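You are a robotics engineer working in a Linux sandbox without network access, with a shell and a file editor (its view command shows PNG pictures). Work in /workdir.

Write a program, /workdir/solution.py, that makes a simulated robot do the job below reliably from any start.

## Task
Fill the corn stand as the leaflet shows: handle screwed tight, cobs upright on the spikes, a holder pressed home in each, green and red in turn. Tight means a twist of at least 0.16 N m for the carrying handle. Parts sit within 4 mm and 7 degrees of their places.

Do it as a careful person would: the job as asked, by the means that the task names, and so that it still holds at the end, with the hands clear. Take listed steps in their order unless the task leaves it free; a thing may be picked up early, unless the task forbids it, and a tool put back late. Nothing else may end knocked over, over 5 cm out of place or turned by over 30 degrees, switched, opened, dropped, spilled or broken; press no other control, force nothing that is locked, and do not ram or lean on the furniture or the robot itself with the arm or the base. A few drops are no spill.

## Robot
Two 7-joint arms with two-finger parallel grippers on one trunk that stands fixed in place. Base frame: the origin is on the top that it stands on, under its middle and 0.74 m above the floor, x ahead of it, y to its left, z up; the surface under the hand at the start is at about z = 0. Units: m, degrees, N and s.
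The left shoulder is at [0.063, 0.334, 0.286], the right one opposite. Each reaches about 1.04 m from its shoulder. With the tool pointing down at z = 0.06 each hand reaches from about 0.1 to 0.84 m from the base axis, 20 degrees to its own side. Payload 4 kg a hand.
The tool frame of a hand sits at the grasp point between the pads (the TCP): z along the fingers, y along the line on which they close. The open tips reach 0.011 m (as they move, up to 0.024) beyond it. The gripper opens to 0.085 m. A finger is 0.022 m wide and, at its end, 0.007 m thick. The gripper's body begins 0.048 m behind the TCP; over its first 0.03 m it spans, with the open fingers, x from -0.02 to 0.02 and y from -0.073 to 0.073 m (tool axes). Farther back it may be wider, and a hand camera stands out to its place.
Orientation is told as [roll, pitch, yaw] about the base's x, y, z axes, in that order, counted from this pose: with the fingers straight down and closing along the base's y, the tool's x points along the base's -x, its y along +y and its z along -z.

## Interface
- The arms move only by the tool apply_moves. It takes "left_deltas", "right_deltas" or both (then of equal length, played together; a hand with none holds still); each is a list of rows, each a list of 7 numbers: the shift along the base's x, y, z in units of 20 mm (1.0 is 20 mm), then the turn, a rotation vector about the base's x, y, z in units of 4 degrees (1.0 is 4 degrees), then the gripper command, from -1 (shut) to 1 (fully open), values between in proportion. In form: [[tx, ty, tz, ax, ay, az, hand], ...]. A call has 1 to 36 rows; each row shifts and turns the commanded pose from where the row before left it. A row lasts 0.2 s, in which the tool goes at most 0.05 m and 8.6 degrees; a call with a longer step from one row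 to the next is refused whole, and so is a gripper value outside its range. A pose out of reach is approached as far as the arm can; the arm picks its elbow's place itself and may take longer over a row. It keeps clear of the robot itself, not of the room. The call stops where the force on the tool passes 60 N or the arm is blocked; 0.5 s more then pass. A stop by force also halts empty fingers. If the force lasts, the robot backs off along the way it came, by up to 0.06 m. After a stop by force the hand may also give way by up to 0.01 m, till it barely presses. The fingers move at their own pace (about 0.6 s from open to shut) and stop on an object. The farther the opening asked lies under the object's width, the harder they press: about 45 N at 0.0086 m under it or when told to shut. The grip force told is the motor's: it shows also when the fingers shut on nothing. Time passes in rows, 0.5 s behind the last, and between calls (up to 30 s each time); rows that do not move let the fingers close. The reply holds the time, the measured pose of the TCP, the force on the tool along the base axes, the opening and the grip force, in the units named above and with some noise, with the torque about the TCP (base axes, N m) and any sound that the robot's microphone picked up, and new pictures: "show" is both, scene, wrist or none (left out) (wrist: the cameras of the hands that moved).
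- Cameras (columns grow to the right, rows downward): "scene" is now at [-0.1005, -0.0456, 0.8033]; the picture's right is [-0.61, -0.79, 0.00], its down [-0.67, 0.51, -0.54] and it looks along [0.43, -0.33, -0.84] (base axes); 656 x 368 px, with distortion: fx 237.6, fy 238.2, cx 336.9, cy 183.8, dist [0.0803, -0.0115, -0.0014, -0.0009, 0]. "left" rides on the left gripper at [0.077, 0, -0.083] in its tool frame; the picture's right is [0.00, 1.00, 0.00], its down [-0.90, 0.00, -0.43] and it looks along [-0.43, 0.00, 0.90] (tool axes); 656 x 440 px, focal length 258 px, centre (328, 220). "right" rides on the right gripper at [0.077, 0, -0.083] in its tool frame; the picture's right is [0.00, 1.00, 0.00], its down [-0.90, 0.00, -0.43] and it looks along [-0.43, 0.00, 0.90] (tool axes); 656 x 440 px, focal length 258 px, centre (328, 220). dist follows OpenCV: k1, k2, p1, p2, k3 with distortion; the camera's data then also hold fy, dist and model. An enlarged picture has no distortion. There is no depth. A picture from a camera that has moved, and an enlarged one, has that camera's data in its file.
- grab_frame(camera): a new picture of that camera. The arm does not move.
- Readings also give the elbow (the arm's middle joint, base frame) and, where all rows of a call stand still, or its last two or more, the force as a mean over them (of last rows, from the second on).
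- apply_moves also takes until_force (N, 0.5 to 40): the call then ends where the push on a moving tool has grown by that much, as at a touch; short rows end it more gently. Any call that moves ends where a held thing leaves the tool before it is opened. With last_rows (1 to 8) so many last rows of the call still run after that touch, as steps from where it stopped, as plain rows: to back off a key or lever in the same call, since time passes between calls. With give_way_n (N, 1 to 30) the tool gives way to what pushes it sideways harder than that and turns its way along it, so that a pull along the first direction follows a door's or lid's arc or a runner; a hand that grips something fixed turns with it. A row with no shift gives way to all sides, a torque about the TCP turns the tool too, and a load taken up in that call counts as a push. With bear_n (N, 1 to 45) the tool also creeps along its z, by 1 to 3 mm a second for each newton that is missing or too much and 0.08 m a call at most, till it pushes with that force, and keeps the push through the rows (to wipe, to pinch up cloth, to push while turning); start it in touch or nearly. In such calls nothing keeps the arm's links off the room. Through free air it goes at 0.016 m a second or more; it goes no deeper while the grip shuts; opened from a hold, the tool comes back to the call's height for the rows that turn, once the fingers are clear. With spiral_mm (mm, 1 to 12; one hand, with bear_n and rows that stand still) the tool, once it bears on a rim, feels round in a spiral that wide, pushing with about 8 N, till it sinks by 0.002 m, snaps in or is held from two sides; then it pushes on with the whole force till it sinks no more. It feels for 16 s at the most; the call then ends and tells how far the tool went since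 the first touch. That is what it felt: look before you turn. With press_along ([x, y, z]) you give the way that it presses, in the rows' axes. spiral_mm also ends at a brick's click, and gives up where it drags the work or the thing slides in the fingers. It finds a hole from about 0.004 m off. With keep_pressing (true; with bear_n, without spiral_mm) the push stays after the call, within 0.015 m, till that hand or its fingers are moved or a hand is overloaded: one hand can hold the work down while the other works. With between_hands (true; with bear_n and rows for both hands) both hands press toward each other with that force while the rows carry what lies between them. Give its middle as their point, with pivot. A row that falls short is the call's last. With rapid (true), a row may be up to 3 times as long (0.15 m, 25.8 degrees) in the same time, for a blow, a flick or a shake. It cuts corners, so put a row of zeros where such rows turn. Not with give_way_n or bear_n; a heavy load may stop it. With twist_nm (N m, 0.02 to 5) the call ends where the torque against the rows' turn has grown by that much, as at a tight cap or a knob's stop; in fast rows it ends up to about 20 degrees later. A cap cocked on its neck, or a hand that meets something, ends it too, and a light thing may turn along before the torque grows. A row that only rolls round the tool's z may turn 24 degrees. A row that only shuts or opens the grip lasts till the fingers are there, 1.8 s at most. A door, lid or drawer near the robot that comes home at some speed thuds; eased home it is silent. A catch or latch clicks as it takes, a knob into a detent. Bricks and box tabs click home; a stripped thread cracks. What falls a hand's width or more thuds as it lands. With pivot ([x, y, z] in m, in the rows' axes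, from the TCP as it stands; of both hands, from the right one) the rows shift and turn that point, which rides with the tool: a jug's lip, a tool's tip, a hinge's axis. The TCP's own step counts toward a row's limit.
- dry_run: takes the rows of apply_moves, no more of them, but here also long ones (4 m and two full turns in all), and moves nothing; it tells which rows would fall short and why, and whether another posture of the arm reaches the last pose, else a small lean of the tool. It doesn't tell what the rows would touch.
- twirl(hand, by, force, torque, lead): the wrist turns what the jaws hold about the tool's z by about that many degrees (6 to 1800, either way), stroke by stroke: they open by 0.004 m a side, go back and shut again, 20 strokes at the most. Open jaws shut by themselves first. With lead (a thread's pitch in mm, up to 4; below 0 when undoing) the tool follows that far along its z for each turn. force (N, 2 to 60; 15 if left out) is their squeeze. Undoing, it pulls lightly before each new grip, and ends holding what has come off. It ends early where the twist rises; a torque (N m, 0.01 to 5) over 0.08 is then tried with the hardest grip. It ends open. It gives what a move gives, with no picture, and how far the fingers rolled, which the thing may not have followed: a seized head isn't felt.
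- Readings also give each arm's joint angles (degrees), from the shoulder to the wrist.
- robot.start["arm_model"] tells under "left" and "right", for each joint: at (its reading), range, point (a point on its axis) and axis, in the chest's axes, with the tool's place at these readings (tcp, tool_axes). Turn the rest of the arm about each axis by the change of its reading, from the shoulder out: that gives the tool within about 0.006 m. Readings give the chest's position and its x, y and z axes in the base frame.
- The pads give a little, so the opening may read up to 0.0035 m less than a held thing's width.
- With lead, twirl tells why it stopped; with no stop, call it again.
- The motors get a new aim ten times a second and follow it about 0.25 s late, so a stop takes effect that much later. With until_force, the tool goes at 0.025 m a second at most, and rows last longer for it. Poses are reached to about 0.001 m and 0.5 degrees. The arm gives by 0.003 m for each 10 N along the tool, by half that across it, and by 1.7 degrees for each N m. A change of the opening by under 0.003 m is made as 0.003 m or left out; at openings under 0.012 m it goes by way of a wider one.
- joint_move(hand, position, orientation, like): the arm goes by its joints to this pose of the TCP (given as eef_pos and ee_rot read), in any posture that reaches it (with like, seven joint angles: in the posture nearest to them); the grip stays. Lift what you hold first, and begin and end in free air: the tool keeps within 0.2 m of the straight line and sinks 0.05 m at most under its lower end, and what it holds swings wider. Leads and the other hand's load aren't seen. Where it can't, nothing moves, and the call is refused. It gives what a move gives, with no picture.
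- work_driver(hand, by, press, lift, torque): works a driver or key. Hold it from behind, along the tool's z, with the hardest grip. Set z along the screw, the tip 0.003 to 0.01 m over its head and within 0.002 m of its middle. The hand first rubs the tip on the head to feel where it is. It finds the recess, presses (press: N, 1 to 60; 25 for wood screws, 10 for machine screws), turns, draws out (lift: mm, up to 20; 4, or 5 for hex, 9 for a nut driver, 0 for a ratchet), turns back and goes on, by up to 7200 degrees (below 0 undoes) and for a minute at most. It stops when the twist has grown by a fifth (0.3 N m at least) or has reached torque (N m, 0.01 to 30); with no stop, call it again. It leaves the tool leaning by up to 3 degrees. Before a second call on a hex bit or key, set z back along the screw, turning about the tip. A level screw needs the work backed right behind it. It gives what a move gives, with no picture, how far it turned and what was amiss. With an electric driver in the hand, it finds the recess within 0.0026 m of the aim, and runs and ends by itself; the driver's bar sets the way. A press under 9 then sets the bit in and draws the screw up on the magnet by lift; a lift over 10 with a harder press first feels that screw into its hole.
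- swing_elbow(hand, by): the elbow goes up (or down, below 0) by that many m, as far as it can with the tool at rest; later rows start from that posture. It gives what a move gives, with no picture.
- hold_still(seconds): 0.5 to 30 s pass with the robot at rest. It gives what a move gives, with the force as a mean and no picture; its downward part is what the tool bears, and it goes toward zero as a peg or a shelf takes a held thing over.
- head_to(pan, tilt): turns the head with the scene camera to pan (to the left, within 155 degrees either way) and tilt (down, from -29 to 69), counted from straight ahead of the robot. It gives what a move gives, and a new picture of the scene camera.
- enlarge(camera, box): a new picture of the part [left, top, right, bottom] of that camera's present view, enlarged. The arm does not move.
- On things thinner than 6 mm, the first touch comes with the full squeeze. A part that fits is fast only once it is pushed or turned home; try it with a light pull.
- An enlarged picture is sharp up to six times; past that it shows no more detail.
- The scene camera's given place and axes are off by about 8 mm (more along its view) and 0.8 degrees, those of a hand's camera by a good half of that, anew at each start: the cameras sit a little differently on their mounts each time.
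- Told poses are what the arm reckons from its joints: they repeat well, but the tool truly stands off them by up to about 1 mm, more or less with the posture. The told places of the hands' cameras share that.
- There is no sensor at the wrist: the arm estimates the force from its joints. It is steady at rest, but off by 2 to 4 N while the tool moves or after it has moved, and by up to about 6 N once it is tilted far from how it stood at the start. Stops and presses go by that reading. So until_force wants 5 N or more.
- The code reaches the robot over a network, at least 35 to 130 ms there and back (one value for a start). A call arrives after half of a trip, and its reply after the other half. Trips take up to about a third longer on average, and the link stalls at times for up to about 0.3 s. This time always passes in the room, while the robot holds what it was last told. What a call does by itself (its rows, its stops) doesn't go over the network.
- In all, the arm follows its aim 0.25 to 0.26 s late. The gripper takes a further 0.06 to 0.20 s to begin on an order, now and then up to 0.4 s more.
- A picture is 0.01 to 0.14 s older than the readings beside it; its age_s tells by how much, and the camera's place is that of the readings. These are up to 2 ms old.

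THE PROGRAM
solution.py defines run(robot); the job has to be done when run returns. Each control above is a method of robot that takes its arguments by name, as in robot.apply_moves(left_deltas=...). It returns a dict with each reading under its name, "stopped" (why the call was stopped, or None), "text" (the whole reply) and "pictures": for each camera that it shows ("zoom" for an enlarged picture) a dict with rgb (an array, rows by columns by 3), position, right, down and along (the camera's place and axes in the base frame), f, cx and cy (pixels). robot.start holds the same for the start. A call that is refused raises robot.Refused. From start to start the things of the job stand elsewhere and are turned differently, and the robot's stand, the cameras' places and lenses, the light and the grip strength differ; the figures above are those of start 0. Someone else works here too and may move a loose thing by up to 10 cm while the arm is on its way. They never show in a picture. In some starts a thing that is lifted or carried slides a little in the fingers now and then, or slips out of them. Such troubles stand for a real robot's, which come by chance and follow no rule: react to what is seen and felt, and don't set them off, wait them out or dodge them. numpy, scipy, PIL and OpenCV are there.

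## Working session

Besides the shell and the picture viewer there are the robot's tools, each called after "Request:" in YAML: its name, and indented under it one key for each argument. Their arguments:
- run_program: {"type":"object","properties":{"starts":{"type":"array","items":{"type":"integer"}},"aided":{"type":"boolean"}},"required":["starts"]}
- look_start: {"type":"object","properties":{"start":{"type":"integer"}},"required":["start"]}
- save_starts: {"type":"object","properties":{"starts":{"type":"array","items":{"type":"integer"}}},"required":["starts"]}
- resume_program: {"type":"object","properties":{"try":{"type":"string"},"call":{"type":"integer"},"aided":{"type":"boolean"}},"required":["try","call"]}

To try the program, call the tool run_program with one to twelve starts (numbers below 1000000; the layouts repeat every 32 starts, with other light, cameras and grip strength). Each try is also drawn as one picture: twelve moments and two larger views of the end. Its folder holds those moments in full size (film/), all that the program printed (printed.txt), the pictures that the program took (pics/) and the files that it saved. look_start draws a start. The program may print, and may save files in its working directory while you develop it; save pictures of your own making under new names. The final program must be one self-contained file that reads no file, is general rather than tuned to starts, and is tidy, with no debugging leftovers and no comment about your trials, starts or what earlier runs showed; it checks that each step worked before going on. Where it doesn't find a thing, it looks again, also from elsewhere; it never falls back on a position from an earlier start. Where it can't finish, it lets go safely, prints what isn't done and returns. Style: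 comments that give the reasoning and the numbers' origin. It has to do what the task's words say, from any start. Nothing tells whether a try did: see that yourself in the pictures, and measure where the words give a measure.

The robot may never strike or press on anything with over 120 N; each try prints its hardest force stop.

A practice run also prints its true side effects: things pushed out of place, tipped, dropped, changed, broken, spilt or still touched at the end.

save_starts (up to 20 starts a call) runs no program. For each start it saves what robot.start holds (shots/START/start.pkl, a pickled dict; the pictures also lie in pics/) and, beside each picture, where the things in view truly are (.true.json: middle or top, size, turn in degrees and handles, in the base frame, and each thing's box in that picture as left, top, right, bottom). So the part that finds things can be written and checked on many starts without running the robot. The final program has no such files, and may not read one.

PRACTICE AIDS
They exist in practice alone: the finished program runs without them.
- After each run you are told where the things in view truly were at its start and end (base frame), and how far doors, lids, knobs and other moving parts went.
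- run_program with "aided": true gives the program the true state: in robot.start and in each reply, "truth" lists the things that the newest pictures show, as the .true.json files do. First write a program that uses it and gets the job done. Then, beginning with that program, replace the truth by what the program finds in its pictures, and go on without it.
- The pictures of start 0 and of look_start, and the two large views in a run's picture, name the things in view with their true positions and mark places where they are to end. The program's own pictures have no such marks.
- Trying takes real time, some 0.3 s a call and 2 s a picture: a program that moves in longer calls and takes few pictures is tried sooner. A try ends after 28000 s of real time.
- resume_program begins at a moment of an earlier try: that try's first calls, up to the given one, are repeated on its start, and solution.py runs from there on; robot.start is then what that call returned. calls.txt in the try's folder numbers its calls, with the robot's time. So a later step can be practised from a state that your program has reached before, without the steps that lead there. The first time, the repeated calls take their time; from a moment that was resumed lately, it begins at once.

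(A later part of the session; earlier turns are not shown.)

Request:
run_program:
  starts: [93,94,95,1029,1011,1068,1008,1022,1054,1023,90,92]
  aided: true

```text
start 93: the program ran to its end; ended at 2064 s after 885 calls; force stops 0; side effects: none; picture: runs/036_start93/film.png
truly, at the start (base frame, m): corn stand middle [0.285, -0.377, 0.02], turned 87.0 degrees; corn cob middle [0.163, -0.064, 0.038], turned -90.0 degrees; corn cob middle [0.163, -0.132, 0.038], turned -50.0 degrees; corn cob middle [0.164, -0.2, 0.038], turned -10.0 degrees; corn cob middle [0.245, -0.064, 0.038], turned 30.0 degrees; corn cob middle [0.246, -0.2, 0.038], turned 70.0 degrees; corn cob middle [0.327, -0.064, 0.038], turned 110.0 degrees; corn cob middle [0.327, -0.132, 0.038], turned 150.0 degrees; corn cob middle [0.328, -0.2, 0.038], turned -170.0 degrees; carrying handle middle [0.37, -0.61, 0.101], turned 90.0 degrees; green corn holder middle [0.479, -0.552, 0.01], turned 75.0 degrees; green corn holder middle [0.289, -0.811, 0.01], turned -123.0 degrees; green corn holder middle [0.477, -0.498, 0.01], turned -111.0 degrees; green corn holder middle [0.058, -0.499, 0.01], turned 175.0 degrees; red corn holder middle [0.16, -0.647, 0.01], turned 7.0 degrees; red corn holder middle [0.282, -0.757, 0.01], turned -116.0 degrees
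truly, at the end (base frame, m): corn stand middle [0.286, -0.377, 0.02], turned 87.0 degrees; corn cob middle [0.29, -0.298, 0.042], turned -130.0 degrees; corn cob middle [0.343, -0.324, 0.042], turned -85.0 degrees; corn cob middle [0.363, -0.38, 0.042], turned 16.0 degrees; corn cob middle [0.227, -0.43, 0.042], turned -15.0 degrees; corn cob middle [0.337, -0.434, 0.042], turned 36.0 degrees; corn cob middle [0.281, -0.454, 0.042], turned 60.0 degrees; corn cob middle [0.233, -0.318, 0.042], turned -65.0 degrees; corn cob middle [0.208, -0.372, 0.042], turned 165.0 degrees; carrying handle middle [0.286, -0.377, 0.093], turned 102.0 degrees; green corn holder middle [0.208, -0.372, 0.085], turned 85.0 degrees; green corn holder middle [0.281, -0.454, 0.085], turned -149.0 degrees; green corn holder middle [0.29, -0.298, 0.085], turned 88.0 degrees; green corn holder middle [0.363, -0.38, 0.085], turned 85.0 degrees; red corn holder middle [0.343, -0.323, 0.085], turned 87.0 degrees; red corn holder middle [0.227, -0.43, 0.085], turned -138.0 degrees
inject seat cob
Trouble: the cob part slipped out of the fingers
inject seat green
Trouble: the green part slipped out of the fingers
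inject travel cob
Trouble: the cob part slipped out of the fingers
inject lift cob
Trouble: the cob part slipped out of the fingers
inject travel cob
Trouble: the cob part slipped out of the fingers
inject travel green
Trouble: the green part slipped out of the fingers
Done: the handle is tight, and all cobs and holders show in their places.
t 2064 cpu 217 pics 178

start 94: the program ran to its end; ended at 2375 s after 1029 calls; force stops 0; side effects: none; picture: runs/036_start94/film.png
truly, at the start (base frame, m): corn stand middle [0.31, -0.37, 0.02], turned -90.0 degrees; corn cob middle [0.278, -0.055, 0.038], turned -87.0 degrees; corn cob middle [0.282, -0.123, 0.038], turned -47.0 degrees; corn cob middle [0.286, -0.191, 0.038], turned -7.0 degrees; corn cob middle [0.36, -0.05, 0.038], turned 33.0 degrees; corn cob middle [0.367, -0.186, 0.038], turned 73.0 degrees; corn cob middle [0.442, -0.046, 0.038], turned 113.0 degrees; corn cob middle [0.445, -0.114, 0.038], turned 153.0 degrees; corn cob middle [0.449, -0.182, 0.038], turned -167.0 degrees; carrying handle middle [0.37, -0.61, 0.101], turned 90.0 degrees; green corn holder middle [0.042, -0.489, 0.01], turned 172.0 degrees; green corn holder middle [0.458, -0.587, 0.01], turned 66.0 degrees; green corn holder middle [0.463, -0.733, 0.01], turned -116.0 degrees; red corn holder middle [0.256, -0.633, 0.033], turned 54.0 degrees; red corn holder middle [0.391, -0.505, 0.01], turned -121.0 degrees; red corn holder middle [0.082, -0.685, 0.01], turned 175.0 degrees
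truly, at the end (base frame, m): corn stand middle [0.31, -0.37, 0.02], turned -90.0 degrees; corn cob middle [0.232, -0.371, 0.042], turned 37.0 degrees; corn cob middle [0.31, -0.291, 0.042], turned -132.0 degrees; corn cob middle [0.254, -0.315, 0.042], turned -42.0 degrees; corn cob middle [0.388, -0.371, 0.042], turned -22.0 degrees; corn cob middle [0.365, -0.426, 0.042], turned -45.0 degrees; corn cob middle [0.31, -0.448, 0.042], turned 18.0 degrees; corn cob middle [0.366, -0.315, 0.042], turned -177.0 degrees; corn cob middle [0.255, -0.425, 0.042], turned 178.0 degrees; carrying handle middle [0.31, -0.37, 0.093], turned 122.0 degrees; green corn holder middle [0.332, -0.331, 0.018], turned -157.0 degrees; green corn holder middle [0.31, -0.292, 0.085], turned 100.0 degrees; green corn holder middle [0.31, -0.448, 0.085], turned -131.0 degrees; green corn holder middle [0.388, -0.371, 0.085], turned -92.0 degrees; red corn holder middle [0.254, -0.315, 0.085], turned 109.0 degrees; red corn holder middle [0.366, -0.315, 0.085], turned 54.0 degrees
Trouble: found no handle part
inject travel red
Trouble: the red part slipped out of the fingers
inject lift handle
Trouble: the handle part slipped out of the fingers
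inject travel cob
Trouble: the cob part slipped out of the fingers
inject lift cob
Trouble: the cob part slipped out of the fingers
Trouble: the fingers shut on nothing
inject seat cob
Trouble: the cob part slipped out of the fingers
inject seat green
Trouble: the green part slipped out of the fingers
Trouble: found no grasp
Trouble: found no grasp
Trouble: found no grasp
Trouble: found no grasp
Trouble: found no grasp
Trouble: found no grasp
Trouble: found no grasp
Trouble: found no grasp
Trouble: found no grasp
Trouble: found no grasp
Stopped, as a step has failed ten times. Not done: green part on spike 5, red part on spike 6
t 2375 cpu 528 pics 292

start 95: the program ran to its end; ended at 1597 s after 674 calls; force stops 0; side effects: none; picture: runs/036_start95/film.png
truly, at the start (base frame, m): corn stand middle [0.253, -0.382, 0.02], turned -5.0 degrees; corn cob middle [0.238, -0.046, 0.038], turned -96.0 degrees; corn cob middle [0.232, -0.113, 0.038], turned -56.0 degrees; corn cob middle [0.225, -0.181, 0.038], turned -16.0 degrees; corn cob middle [0.32, -0.054, 0.038], turned 24.0 degrees; corn cob middle [0.306, -0.189, 0.038], turned 64.0 degrees; corn cob middle [0.402, -0.062, 0.038], turned 104.0 degrees; corn cob middle [0.395, -0.13, 0.038], turned 144.0 degrees; corn cob middle [0.388, -0.198, 0.038], turned -176.0 degrees; carrying handle middle [0.37, -0.61, 0.101], turned 90.0 degrees; green corn holder middle [0.146, -0.672, 0.01], turned -114.0 degrees; green corn holder middle [0.533, -0.634, 0.01], turned 165.0 degrees; green corn holder middle [0.456, -0.446, 0.01], turned 107.0 degrees; green corn holder middle [0.204, -0.774, 0.01], turned -50.0 degrees; red corn holder middle [0.42, -0.628, 0.01], turned 112.0 degrees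; red corn holder middle [0.415, -0.347, 0.01], turned -69.0 degrees
truly, at the end (base frame, m): corn stand middle [0.242, -0.381, 0.02], turned -5.0 degrees; corn cob middle [0.234, -0.458, 0.042], turned 124.0 degrees; corn cob middle [0.319, -0.388, 0.042], turned -106.0 degrees; corn cob middle [0.292, -0.441, 0.042], turned -66.0 degrees; corn cob middle [0.302, -0.331, 0.042], turned -51.0 degrees; corn cob middle [0.182, -0.43, 0.042], turned -50.0 degrees; corn cob middle [0.192, -0.32, 0.042], turned -96.0 degrees; corn cob middle [0.249, -0.303, 0.042], turned -106.0 degrees; corn cob middle [0.164, -0.373, 0.042], turned 174.0 degrees; carrying handle middle [0.242, -0.381, 0.093], turned 91.0 degrees; green corn holder middle [0.319, -0.388, 0.085], turned 71.0 degrees; green corn holder middle [0.249, -0.303, 0.085], turned 97.0 degrees; green corn holder middle [0.234, -0.458, 0.085], turned -138.0 degrees; green corn holder middle [0.164, -0.373, 0.085], turned -101.0 degrees; red corn holder middle [0.292, -0.441, 0.085], turned 64.0 degrees; red corn holder middle [0.302, -0.331, 0.085], turned 88.0 degrees
inject seat handle
Trouble: the handle part slipped out of the fingers
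inject travel cob
Trouble: the cob part slipped out of the fingers
Trouble: the cob part slipped out of the fingers
inject lift red
Trouble: the red part slipped out of the fingers
Done: the handle is tight, and all cobs and holders show in their places.
t 1597 cpu 171 pics 134

start 1029: the program ran to its end; ended at 2270 s after 1036 calls; force stops 0; side effects: none; picture: runs/036_start1029/film.png
truly, at the start (base frame, m): corn stand middle [0.09, -0.634, 0.02], turned -90.0 degrees; corn cob middle [0.198, -0.297, 0.038], turned -98.0 degrees; corn cob middle [0.188, -0.364, 0.038], turned -58.0 degrees; corn cob middle [0.178, -0.431, 0.038], turned -18.0 degrees; corn cob middle [0.279, -0.309, 0.038], turned 22.0 degrees; corn cob middle [0.259, -0.443, 0.038], turned 62.0 degrees; corn cob middle [0.36, -0.321, 0.038], turned 102.0 degrees; corn cob middle [0.35, -0.388, 0.038], turned 142.0 degrees; corn cob middle [0.34, -0.455, 0.038], turned -178.0 degrees; carrying handle middle [0.32, -0.86, 0.101], turned 90.0 degrees; green corn holder middle [0.247, -0.537, 0.01], turned -116.0 degrees; green corn holder middle [0.316, -0.655, 0.01], turned 100.0 degrees; green corn holder middle [0.377, -0.724, 0.01], turned 104.0 degrees; red corn holder middle [0.288, -0.719, 0.01], turned 82.0 degrees; red corn holder middle [0.414, -0.614, 0.01], turned -7.0 degrees; red corn holder middle [0.051, -0.806, 0.01], turned -111.0 degrees
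truly, at the end (base frame, m): corn stand middle [0.09, -0.634, 0.02], turned -90.0 degrees; corn cob middle [0.09, -0.712, 0.042], turned 37.0 degrees; corn cob middle [0.011, -0.634, 0.042], turned 106.0 degrees; corn cob middle [0.145, -0.69, 0.042], turned -67.0 degrees; corn cob middle [0.169, -0.634, 0.042], turned 14.0 degrees; corn cob middle [0.145, -0.579, 0.042], turned 47.0 degrees; corn cob middle [0.09, -0.557, 0.042], turned 37.0 degrees; corn cob middle [0.035, -0.69, 0.042], turned 44.0 degrees; corn cob middle [0.035, -0.58, 0.042], turned 111.0 degrees; carrying handle middle [0.09, -0.634, 0.093], turned 122.0 degrees; green corn holder middle [0.168, -0.634, 0.085], turned 23.0 degrees; green corn holder middle [0.09, -0.712, 0.085], turned -160.0 degrees; green corn holder middle [0.011, -0.634, 0.085], turned 116.0 degrees; green corn holder middle [0.09, -0.557, 0.085], turned 18.0 degrees; red corn holder middle [0.035, -0.69, 0.086], turned 142.0 degrees; red corn holder middle [0.145, -0.69, 0.085], turned 55.0 degrees
inject lift cob
Trouble: the cob part slipped out of the fingers
inject travel cob
Trouble: the cob part slipped out of the fingers
inject travel cob
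Trouble: the cob part slipped out of the fingers
inject seat cob
Trouble: the cob part slipped out of the fingers
inject travel cob
Trouble: the cob part slipped out of the fingers
inject travel green
Trouble: the green part slipped out of the fingers
inject travel green
Trouble: the green part slipped out of the fingers
inject seat green
Trouble: the green part slipped out of the fingers
Trouble: the red part is not where it was seen
inject seat red
Trouble: the red part slipped out of the fingers
Done: the handle is tight, and all cobs and holders show in their places.
t 2270 cpu 297 pics 238

start 1011: the program ran to its end; ended at 2248 s after 1029 calls; force stops 0; side effects: none; picture: runs/036_start1011/film.png
truly, at the start (base frame, m): corn stand middle [0.31, -0.37, 0.02], turned -90.0 degrees; corn cob middle [0.202, -0.044, 0.038], turned -88.0 degrees; corn cob middle [0.204, -0.112, 0.038], turned -48.0 degrees; corn cob middle [0.206, -0.18, 0.038], turned -8.0 degrees; corn cob middle [0.284, -0.042, 0.038], turned 32.0 degrees; corn cob middle [0.288, -0.178, 0.038], turned 72.0 degrees; corn cob middle [0.366, -0.039, 0.038], turned 112.0 degrees; corn cob middle [0.368, -0.107, 0.038], turned 152.0 degrees; corn cob middle [0.37, -0.175, 0.038], turned -168.0 degrees; carrying handle middle [0.37, -0.61, 0.101], turned 90.0 degrees; green corn holder middle [0.141, -0.735, 0.01], turned -10.0 degrees; green corn holder middle [0.088, -0.447, 0.01], turned -111.0 degrees; green corn holder middle [0.477, -0.697, 0.01], turned -36.0 degrees; green corn holder middle [0.178, -0.542, 0.01], turned -44.0 degrees; red corn holder middle [0.444, -0.549, 0.01], turned -34.0 degrees; red corn holder middle [0.098, -0.575, 0.01], turned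 -171.0 degrees
truly, at the end (base frame, m): corn stand middle [0.311, -0.37, 0.02], turned -90.0 degrees; corn cob middle [0.389, -0.369, 0.042], turned -165.0 degrees; corn cob middle [0.366, -0.425, 0.042], turned 132.0 degrees; corn cob middle [0.367, -0.314, 0.042], turned -59.0 degrees; corn cob middle [0.256, -0.425, 0.042], turned 36.0 degrees; corn cob middle [0.312, -0.448, 0.042], turned 7.0 degrees; corn cob middle [0.256, -0.314, 0.042], turned 47.0 degrees; corn cob middle [0.311, -0.291, 0.042], turned 176.0 degrees; corn cob middle [0.233, -0.369, 0.042], turned 167.0 degrees; carrying handle middle [0.311, -0.37, 0.093], turned 154.0 degrees; green corn holder middle [0.311, -0.291, 0.085], turned 129.0 degrees; green corn holder middle [0.312, -0.448, 0.086], turned -119.0 degrees; green corn holder middle [0.389, -0.369, 0.085], turned 124.0 degrees; green corn holder middle [0.233, -0.369, 0.085], turned -116.0 degrees; red corn holder middle [0.256, -0.314, 0.085], turned 102.0 degrees; red corn holder middle [0.367, -0.314, 0.085], turned -127.0 degrees
inject lift handle
Trouble: the handle part slipped out of the fingers
inject travel cob
Trouble: the cob part slipped out of the fingers
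inject travel cob
Trouble: the cob part slipped out of the fingers
inject travel cob
Trouble: the cob part slipped out of the fingers
Trouble: the cob part slipped out of the fingers
inject travel cob
Trouble: the cob part slipped out of the fingers
inject travel cob
Trouble: the cob part slipped out of the fingers
inject lift cob
Trouble: the cob part slipped out of the fingers
inject lift cob
Trouble: the cob part slipped out of the fingers
Trouble: the cob part slipped out of the fingers
inject lift red
Trouble: the red part slipped out of the fingers
inject lift green
Trouble: the green part slipped out of the fingers
inject lift red
Trouble: the red part slipped out of the fingers
Done: the handle is tight, and all cobs and holders show in their places.
t 2248 cpu 308 pics 239

start 1068: the program ran to its end; ended at 2230 s after 1024 calls; force stops 0; side effects: none; picture: runs/036_start1068/film.png
truly, at the start (base frame, m): corn stand middle [0.282, -0.373, 0.02], turned -90.0 degrees; corn cob middle [0.276, -0.06, 0.038], turned -88.0 degrees; corn cob middle [0.278, -0.128, 0.038], turned -48.0 degrees; corn cob middle [0.28, -0.196, 0.038], turned -8.0 degrees; corn cob middle [0.358, -0.058, 0.038], turned 32.0 degrees; corn cob middle [0.362, -0.194, 0.038], turned 72.0 degrees; corn cob middle [0.44, -0.055, 0.038], turned 112.0 degrees; corn cob middle [0.442, -0.123, 0.038], turned 152.0 degrees; corn cob middle [0.444, -0.191, 0.038], turned -168.0 degrees; carrying handle middle [0.37, -0.61, 0.101], turned 90.0 degrees; green corn holder middle [0.324, -0.754, 0.01], turned 5.0 degrees; green corn holder middle [0.152, -0.738, 0.01], turned 152.0 degrees; green corn holder middle [0.455, -0.545, 0.01], turned 129.0 degrees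; green corn holder middle [0.488, -0.715, 0.01], turned -45.0 degrees; red corn holder middle [0.442, -0.413, 0.01], turned 170.0 degrees; red corn holder middle [0.451, -0.629, 0.01], turned -164.0 degrees
truly, at the end (base frame, m): corn stand middle [0.282, -0.373, 0.02], turned -90.0 degrees; corn cob middle [0.282, -0.451, 0.042], turned 177.0 degrees; corn cob middle [0.337, -0.317, 0.042], turned -94.0 degrees; corn cob middle [0.36, -0.374, 0.042], turned -48.0 degrees; corn cob middle [0.283, -0.295, 0.042], turned 32.0 degrees; corn cob middle [0.228, -0.318, 0.042], turned 67.0 degrees; corn cob middle [0.227, -0.429, 0.042], turned 116.0 degrees; corn cob middle [0.337, -0.429, 0.042], turned 132.0 degrees; corn cob middle [0.204, -0.374, 0.042], turned 167.0 degrees; carrying handle middle [0.282, -0.373, 0.093], turned 101.0 degrees; green corn holder middle [0.282, -0.451, 0.085], turned -132.0 degrees; green corn holder middle [0.36, -0.374, 0.085], turned 60.0 degrees; green corn holder middle [0.283, -0.295, 0.085], turned -45.0 degrees; green corn holder middle [0.204, -0.374, 0.085], turned -128.0 degrees; red corn holder middle [0.227, -0.429, 0.085], turned -110.0 degrees; red corn holder middle [0.337, -0.317, 0.085], turned 94.0 degrees
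inject travel cob
Trouble: the cob part slipped out of the fingers
inject travel cob
Trouble: the cob part slipped out of the fingers
Trouble: the cob part slipped out of the fingers
Trouble: the cob part slipped out of the fingers
Trouble: the cob part slipped out of the fingers
Trouble: found no cob part
Trouble: found no cob part
Trouble: found no cob part
Trouble: found no cob part
Trouble: found no cob part
Trouble: found no cob part
Trouble: found no cob part
Trouble: the green part slipped out of the fingers
inject travel red
Trouble: the red part slipped out of the fingers
inject travel green
Trouble: the green part slipped out of the fingers
inject travel green
Trouble: the green part slipped out of the fingers
inject lift green
Trouble: the green part slipped out of the fingers
Done: the handle is tight, and all cobs and holders show in their places.
t 2230 cpu 310 pics 251

start 1008: the program ran to its end; ended at 2045 s after 931 calls; force stops 0; side effects: none; picture: runs/036_start1008/film.png
truly, at the start (base frame, m): corn stand middle [0.31, -0.37, 0.02], turned -90.0 degrees; corn cob middle [0.267, -0.041, 0.038], turned -91.0 degrees; corn cob middle [0.266, -0.109, 0.038], turned -51.0 degrees; corn cob middle [0.265, -0.177, 0.038], turned -11.0 degrees; corn cob middle [0.349, -0.042, 0.038], turned 29.0 degrees; corn cob middle [0.347, -0.178, 0.038], turned 69.0 degrees; corn cob middle [0.431, -0.044, 0.038], turned 109.0 degrees; corn cob middle [0.43, -0.112, 0.038], turned 149.0 degrees; corn cob middle [0.429, -0.18, 0.038], turned -171.0 degrees; carrying handle middle [0.37, -0.61, 0.101], turned 90.0 degrees; green corn holder middle [0.316, -0.769, 0.01], turned -172.0 degrees; green corn holder middle [0.217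, -0.527, 0.01], turned 10.0 degrees; green corn holder middle [0.454, -0.567, 0.01], turned -30.0 degrees; red corn holder middle [0.26, -0.756, 0.01], turned -99.0 degrees; red corn holder middle [0.165, -0.33, 0.01], turned 153.0 degrees; red corn holder middle [0.498, -0.667, 0.01], turned 152.0 degrees
truly, at the end (base frame, m): corn stand middle [0.31, -0.37, 0.02], turned -90.0 degrees; corn cob middle [0.231, -0.37, 0.042], turned 49.0 degrees; corn cob middle [0.31, -0.292, 0.042], turned -105.0 degrees; corn cob middle [0.388, -0.37, 0.042], turned -76.0 degrees; corn cob middle [0.254, -0.426, 0.042], turned 104.0 degrees; corn cob middle [0.255, -0.314, 0.042], turned -160.0 degrees; corn cob middle [0.309, -0.448, 0.042], turned 15.0 degrees; corn cob middle [0.365, -0.315, 0.042], turned 149.0 degrees; corn cob middle [0.365, -0.426, 0.042], turned 114.0 degrees; carrying handle middle [0.31, -0.37, 0.093], turned 164.0 degrees; green corn holder middle [0.388, -0.37, 0.085], turned 4.0 degrees; green corn holder middle [0.231, -0.37, 0.085], turned -113.0 degrees; green corn holder middle [0.31, -0.292, 0.085], turned 4.0 degrees; green corn holder middle [0.309, -0.448, 0.085], turned -140.0 degrees; red corn holder middle [0.255, -0.314, 0.085], turned 92.0 degrees; red corn holder middle [0.365, -0.315, 0.085], turned 149.0 degrees
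inject travel green
Trouble: the green part slipped out of the fingers
Trouble: the red part slipped out of the fingers
inject lift cob
Trouble: the cob part slipped out of the fingers
inject travel cob
Trouble: the cob part slipped out of the fingers
inject lift green
Trouble: the green part slipped out of the fingers
inject travel red
Trouble: the red part slipped out of the fingers
inject lift red
Trouble: the red part slipped out of the fingers
inject lift green
Trouble: the green part slipped out of the fingers
inject lift green
Trouble: the green part slipped out of the fingers
inject travel red
Trouble: the red part slipped out of the fingers
Done: the handle is tight, and all cobs and holders show in their places.
t 2044 cpu 201 pics 200

start 1022: the program ran to its end; ended at 1800 s after 830 calls; force stops 0; side effects: none; picture: runs/036_start1022/film.png
truly, at the start (base frame, m): corn stand middle [0.31, -0.37, 0.02], turned -90.0 degrees; corn cob middle [0.278, -0.055, 0.038], turned -87.0 degrees; corn cob middle [0.282, -0.123, 0.038], turned -47.0 degrees; corn cob middle [0.286, -0.191, 0.038], turned -7.0 degrees; corn cob middle [0.36, -0.05, 0.038], turned 33.0 degrees; corn cob middle [0.367, -0.186, 0.038], turned 73.0 degrees; corn cob middle [0.442, -0.046, 0.038], turned 113.0 degrees; corn cob middle [0.445, -0.114, 0.038], turned 153.0 degrees; corn cob middle [0.449, -0.182, 0.038], turned -167.0 degrees; carrying handle middle [0.37, -0.61, 0.101], turned 90.0 degrees; green corn holder middle [0.042, -0.489, 0.01], turned 172.0 degrees; green corn holder middle [0.152, -0.478, 0.01], turned 127.0 degrees; green corn holder middle [0.458, -0.587, 0.01], turned 66.0 degrees; green corn holder middle [0.463, -0.733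, 0.01], turned -116.0 degrees; red corn holder middle [0.134, -0.402, 0.01], turned -106.0 degrees; red corn holder middle [0.256, -0.633, 0.033], turned 54.0 degrees
truly, at the end (base frame, m): corn stand middle [0.31, -0.37, 0.02], turned -90.0 degrees; corn cob middle [0.232, -0.371, 0.042], turned 37.0 degrees; corn cob middle [0.31, -0.291, 0.042], turned -116.0 degrees; corn cob middle [0.365, -0.426, 0.042], turned -64.0 degrees; corn cob middle [0.255, -0.315, 0.042], turned -91.0 degrees; corn cob middle [0.31, -0.448, 0.042], turned 34.0 degrees; corn cob middle [0.254, -0.425, 0.042], turned 83.0 degrees; corn cob middle [0.388, -0.369, 0.042], turned -80.0 degrees; corn cob middle [0.366, -0.315, 0.042], turned 164.0 degrees; carrying handle middle [0.31, -0.37, 0.093], turned 150.0 degrees; green corn holder middle [0.232, -0.371, 0.085], turned 107.0 degrees; green corn holder middle [0.31, -0.449, 0.085], turned -77.0 degrees; green corn holder middle [0.31, -0.291, 0.085], turned 130.0 degrees; green corn holder middle [0.388, -0.369, 0.085], turned 109.0 degrees; red corn holder middle [0.255, -0.315, 0.085], turned 112.0 degrees; red corn holder middle [0.366, -0.315, 0.085], turned 143.0 degrees
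inject seat red
Trouble: the red part slipped out of the fingers
inject travel cob
Trouble: the cob part slipped out of the fingers
inject travel cob
Trouble: the cob part slipped out of the fingers
inject seat cob
Trouble: the cob part slipped out of the fingers
inject travel cob
Trouble: the cob part slipped out of the fingers
inject travel green
Trouble: the green part slipped out of the fingers
inject travel green
Trouble: the green part slipped out of the fingers
inject lift green
Trouble: the green part slipped out of the fingers
Done: the handle is tight, and all cobs and holders show in their places.
t 1800 cpu 219 pics 169

start 1054: the program ran to its end; ended at 1422 s after 633 calls; force stops 0; side effects: none; picture: runs/036_start1054/film.png
truly, at the start (base frame, m): corn stand middle [0.31, -0.37, 0.02], turned -90.0 degrees; corn cob middle [0.278, -0.055, 0.038], turned -87.0 degrees; corn cob middle [0.282, -0.123, 0.038], turned -47.0 degrees; corn cob middle [0.286, -0.191, 0.038], turned -7.0 degrees; corn cob middle [0.36, -0.051, 0.038], turned 33.0 degrees; corn cob middle [0.367, -0.186, 0.038], turned 73.0 degrees; corn cob middle [0.442, -0.046, 0.038], turned 113.0 degrees; corn cob middle [0.445, -0.114, 0.038], turned 153.0 degrees; corn cob middle [0.449, -0.182, 0.038], turned -167.0 degrees; carrying handle middle [0.37, -0.61, 0.101], turned 90.0 degrees; green corn holder middle [0.042, -0.489, 0.01], turned 172.0 degrees; green corn holder middle [0.458, -0.587, 0.01], turned 66.0 degrees; green corn holder middle [0.463, -0.733, 0.01], turned -116.0 degrees; red corn holder middle [0.255, -0.633, 0.033], turned 54.0 degrees; red corn holder middle [0.391, -0.505, 0.01], turned -121.0 degrees; red corn holder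 middle [0.082, -0.685, 0.01], turned 175.0 degrees
truly, at the end (base frame, m): corn stand middle [0.31, -0.37, 0.02], turned -90.0 degrees; corn cob middle [0.231, -0.37, 0.042], turned 38.0 degrees; corn cob middle [0.311, -0.291, 0.042], turned -96.0 degrees; corn cob middle [0.365, -0.425, 0.042], turned -82.0 degrees; corn cob middle [0.309, -0.448, 0.042], turned -22.0 degrees; corn cob middle [0.366, -0.314, 0.042], turned 74.0 degrees; corn cob middle [0.255, -0.314, 0.042], turned -8.0 degrees; corn cob middle [0.254, -0.425, 0.042], turned 138.0 degrees; corn cob middle [0.388, -0.37, 0.042], turned 154.0 degrees; carrying handle middle [0.31, -0.37, 0.093], turned 151.0 degrees; green corn holder middle [0.311, -0.291, 0.085], turned 98.0 degrees; green corn holder middle [0.388, -0.37, 0.085], turned 71.0 degrees; green corn holder middle [0.309, -0.448, 0.085], turned -131.0 degrees; green corn holder middle [0.231, -0.37, 0.086], turned -112.0 degrees; red corn holder middle [0.366, -0.314, 0.085], turned 89.0 degrees; red corn holder middle [0.365, -0.425, 0.085], turned 133.0 degrees
inject travel red
Trouble: the red part slipped out of the fingers
Trouble: the fingers shut on nothing
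inject travel red
Trouble: the red part slipped out of the fingers
Done: the handle is tight, and all cobs and holders show in their places.
t 1422 cpu 138 pics 111

start 1023: the program ran to its end; ended at 1869 s after 842 calls; force stops 2, the hardest at 79 N; side effects: none; picture: runs/036_start1023/film.png
truly, at the start (base frame, m): corn stand middle [0.253, -0.382, 0.02], turned -5.0 degrees; corn cob middle [0.238, -0.045, 0.038], turned -96.0 degrees; corn cob middle [0.232, -0.113, 0.038], turned -56.0 degrees; corn cob middle [0.225, -0.181, 0.038], turned -16.0 degrees; corn cob middle [0.32, -0.054, 0.038], turned 24.0 degrees; corn cob middle [0.306, -0.189, 0.038], turned 64.0 degrees; corn cob middle [0.402, -0.062, 0.038], turned 104.0 degrees; corn cob middle [0.395, -0.13, 0.038], turned 144.0 degrees; corn cob middle [0.388, -0.197, 0.038], turned -176.0 degrees; carrying handle middle [0.37, -0.61, 0.101], turned 90.0 degrees; green corn holder middle [0.146, -0.672, 0.01], turned -114.0 degrees; green corn holder middle [0.533, -0.634, 0.01], turned 165.0 degrees; green corn holder middle [0.456, -0.445, 0.01], turned 107.0 degrees; green corn holder middle [0.204, -0.774, 0.01], turned -50.0 degrees; red corn holder middle [0.421, -0.628, 0.01], turned 112.0 degrees; red corn holder middle [0.415, -0.346, 0.01], turned -69.0 degrees
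truly, at the end (base frame, m): corn stand middle [0.253, -0.381, 0.02], turned -5.0 degrees; corn cob middle [0.313, -0.33, 0.042], turned -142.0 degrees; corn cob middle [0.332, -0.387, 0.042], turned -105.0 degrees; corn cob middle [0.304, -0.442, 0.042], turned -73.0 degrees; corn cob middle [0.247, -0.46, 0.042], turned -30.0 degrees; corn cob middle [0.194, -0.432, 0.042], turned -61.0 degrees; corn cob middle [0.204, -0.321, 0.042], turned -95.0 degrees; corn cob middle [0.26, -0.303, 0.042], turned 120.0 degrees; corn cob middle [0.176, -0.375, 0.042], turned 175.0 degrees; carrying handle middle [0.253, -0.381, 0.093], turned 93.0 degrees; green corn holder middle [0.247, -0.46, 0.085], turned -148.0 degrees; green corn holder middle [0.26, -0.303, 0.085], turned -85.0 degrees; green corn holder middle [0.332, -0.387, 0.085], turned -80.0 degrees; green corn holder middle [0.176, -0.375, 0.085], turned -110.0 degrees; red corn holder middle [0.313, -0.33, 0.085], turned 71.0 degrees; red corn holder middle [0.194, -0.432, 0.085], turned 107.0 degrees
inject seat handle
Trouble: the handle part slipped out of the fingers
inject lift cob
Trouble: the cob part slipped out of the fingers
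inject lift cob
Trouble: the cob part slipped out of the fingers
inject travel green
Trouble: the green part slipped out of the fingers
inject travel green
Trouble: the green part slipped out of the fingers
inject lift green
Trouble: the green part slipped out of the fingers
inject travel red
Trouble: the red part slipped out of the fingers
Trouble: stopped (right hand): the force on the tool passed its limit at 79 N (the readings are from after the stop); the commanded pose is now the measured one
inject lift red
Trouble: the red part slipped out of the fingers
Done: the handle is tight, and all cobs and holders show in their places.
t 1869 cpu 163 pics 168

start 90: the program ran to its end; ended at 1804 s after 864 calls; force stops 0; side effects: none; picture: runs/036_start90/film.png
truly, at the start (base frame, m): corn stand middle [0.31, -0.37, 0.02], turned -90.0 degrees; corn cob middle [0.281, -0.04, 0.038], turned -93.0 degrees; corn cob middle [0.278, -0.108, 0.038], turned -53.0 degrees; corn cob middle [0.274, -0.176, 0.038], turned -13.0 degrees; corn cob middle [0.363, -0.044, 0.038], turned 27.0 degrees; corn cob middle [0.356, -0.18, 0.038], turned 67.0 degrees; corn cob middle [0.445, -0.048, 0.038], turned 107.0 degrees; corn cob middle [0.441, -0.116, 0.038], turned 147.0 degrees; corn cob middle [0.438, -0.184, 0.038], turned -173.0 degrees; carrying handle middle [0.37, -0.61, 0.101], turned 90.0 degrees; green corn holder middle [0.436, -0.58, 0.01], turned 109.0 degrees; green corn holder middle [0.114, -0.422, 0.01], turned 176.0 degrees; green corn holder middle [0.508, -0.634, 0.01], turned 153.0 degrees; green corn holder middle [0.465, -0.494, 0.01], turned -49.0 degrees; red corn holder middle [0.16, -0.534, 0.01], turned -27.0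 degrees; red corn holder middle [0.06, -0.506, 0.01], turned 135.0 degrees
truly, at the end (base frame, m): corn stand middle [0.31, -0.37, 0.02], turned -90.0 degrees; corn cob middle [0.309, -0.447, 0.042], turned 137.0 degrees; corn cob middle [0.387, -0.37, 0.042], turned -138.0 degrees; corn cob middle [0.365, -0.425, 0.042], turned -103.0 degrees; corn cob middle [0.311, -0.292, 0.042], turned -21.0 degrees; corn cob middle [0.364, -0.314, 0.042], turned 71.0 degrees; corn cob middle [0.254, -0.314, 0.042], turned 42.0 degrees; corn cob middle [0.254, -0.425, 0.042], turned -178.0 degrees; corn cob middle [0.231, -0.37, 0.042], turned 162.0 degrees; carrying handle middle [0.31, -0.37, 0.093], turned 62.0 degrees; green corn holder middle [0.387, -0.37, 0.085], turned -142.0 degrees; green corn holder middle [0.311, -0.292, 0.085], turned 89.0 degrees; green corn holder middle [0.309, -0.447, 0.085], turned -152.0 degrees; green corn holder middle [0.231, -0.37, 0.085], turned -67.0 degrees; red corn holder middle [0.365, -0.425, 0.085], turned -93.0 degrees; red corn holder middle [0.254, -0.425, 0.085], turned 58.0 degrees
inject travel handle
Trouble: the handle part slipped out of the fingers
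inject lift cob
Trouble: the cob part slipped out of the fingers
Trouble: the fingers shut on nothing
inject seat green
Trouble: the green part slipped out of the fingers
inject travel green
Trouble: the green part slipped out of the fingers
inject seat green
Trouble: the green part slipped out of the fingers
inject travel green
Trouble: the green part slipped out of the fingers
inject travel green
Trouble: the green part slipped out of the fingers
inject lift red
Trouble: the red part slipped out of the fingers
inject travel red
Trouble: the red part slipped out of the fingers
Done: the handle is tight, and all cobs and holders show in their places.
t 1804 cpu 224 pics 194

start 92: the program ran to its end; ended at 1968 s after 922 calls; force stops 0; side effects: none; picture: runs/036_start92/film.png
truly, at the start (base frame, m): corn stand middle [0.31, -0.57, 0.02], turned -90.0 degrees; corn cob middle [0.226, -0.25, 0.038], turned -93.0 degrees; corn cob middle [0.222, -0.318, 0.038], turned -53.0 degrees; corn cob middle [0.219, -0.385, 0.038], turned -13.0 degrees; corn cob middle [0.308, -0.254, 0.038], turned 27.0 degrees; corn cob middle [0.301, -0.389, 0.038], turned 67.0 degrees; corn cob middle [0.39, -0.258, 0.038], turned 107.0 degrees; corn cob middle [0.386, -0.326, 0.038], turned 147.0 degrees; corn cob middle [0.383, -0.393, 0.038], turned -173.0 degrees; carrying handle middle [0.37, -0.81, 0.101], turned 90.0 degrees; green corn holder middle [0.477, -0.503, 0.01], turned 0.0 degrees; green corn holder middle [0.473, -0.63, 0.01], turned -117.0 degrees; green corn holder middle [0.459, -0.783, 0.01], turned 82.0 degrees; green corn holder middle [0.111, -0.875, 0.01], turned -131.0 degrees; red corn holder middle [0.186, -0.904, 0.01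], turned -64.0 degrees; red corn holder middle [0.116, -0.705, 0.01], turned -177.0 degrees
truly, at the end (base frame, m): corn stand middle [0.31, -0.57, 0.02], turned -90.0 degrees; corn cob middle [0.366, -0.626, 0.042], turned -24.0 degrees; corn cob middle [0.389, -0.571, 0.042], turned -128.0 degrees; corn cob middle [0.366, -0.515, 0.042], turned 32.0 degrees; corn cob middle [0.255, -0.626, 0.042], turned -78.0 degrees; corn cob middle [0.311, -0.649, 0.042], turned 78.0 degrees; corn cob middle [0.311, -0.493, 0.042], turned 24.0 degrees; corn cob middle [0.232, -0.571, 0.042], turned 123.0 degrees; corn cob middle [0.256, -0.515, 0.042], turned -138.0 degrees; carrying handle middle [0.31, -0.57, 0.093], turned 34.0 degrees; green corn holder middle [0.311, -0.649, 0.085], turned -125.0 degrees; green corn holder middle [0.389, -0.571, 0.085], turned -68.0 degrees; green corn holder middle [0.311, -0.493, 0.085], turned 69.0 degrees; green corn holder middle [0.232, -0.571, 0.085], turned -179.0 degrees; red corn holder middle [0.366, -0.626, 0.085], turned -122.0 degrees; red corn holder middle [0.255, -0.626, 0.086], turned -176.0 degrees
inject travel handle
Trouble: the handle part slipped out of the fingers
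inject lift cob
Trouble: the cob part slipped out of the fingers
Trouble: the hand met something on its way down
inject travel cob
Trouble: the cob part slipped out of the fingers
inject travel red
Trouble: the red part slipped out of the fingers
inject lift green
Trouble: the green part slipped out of the fingers
inject seat red
Trouble: the red part slipped out of the fingers
inject travel green
Trouble: the green part slipped out of the fingers
inject travel green
Trouble: the green part slipped out of the fingers
Done: the handle is tight, and all cobs and holders show in their places.
t 1968 cpu 251 pics 205
```

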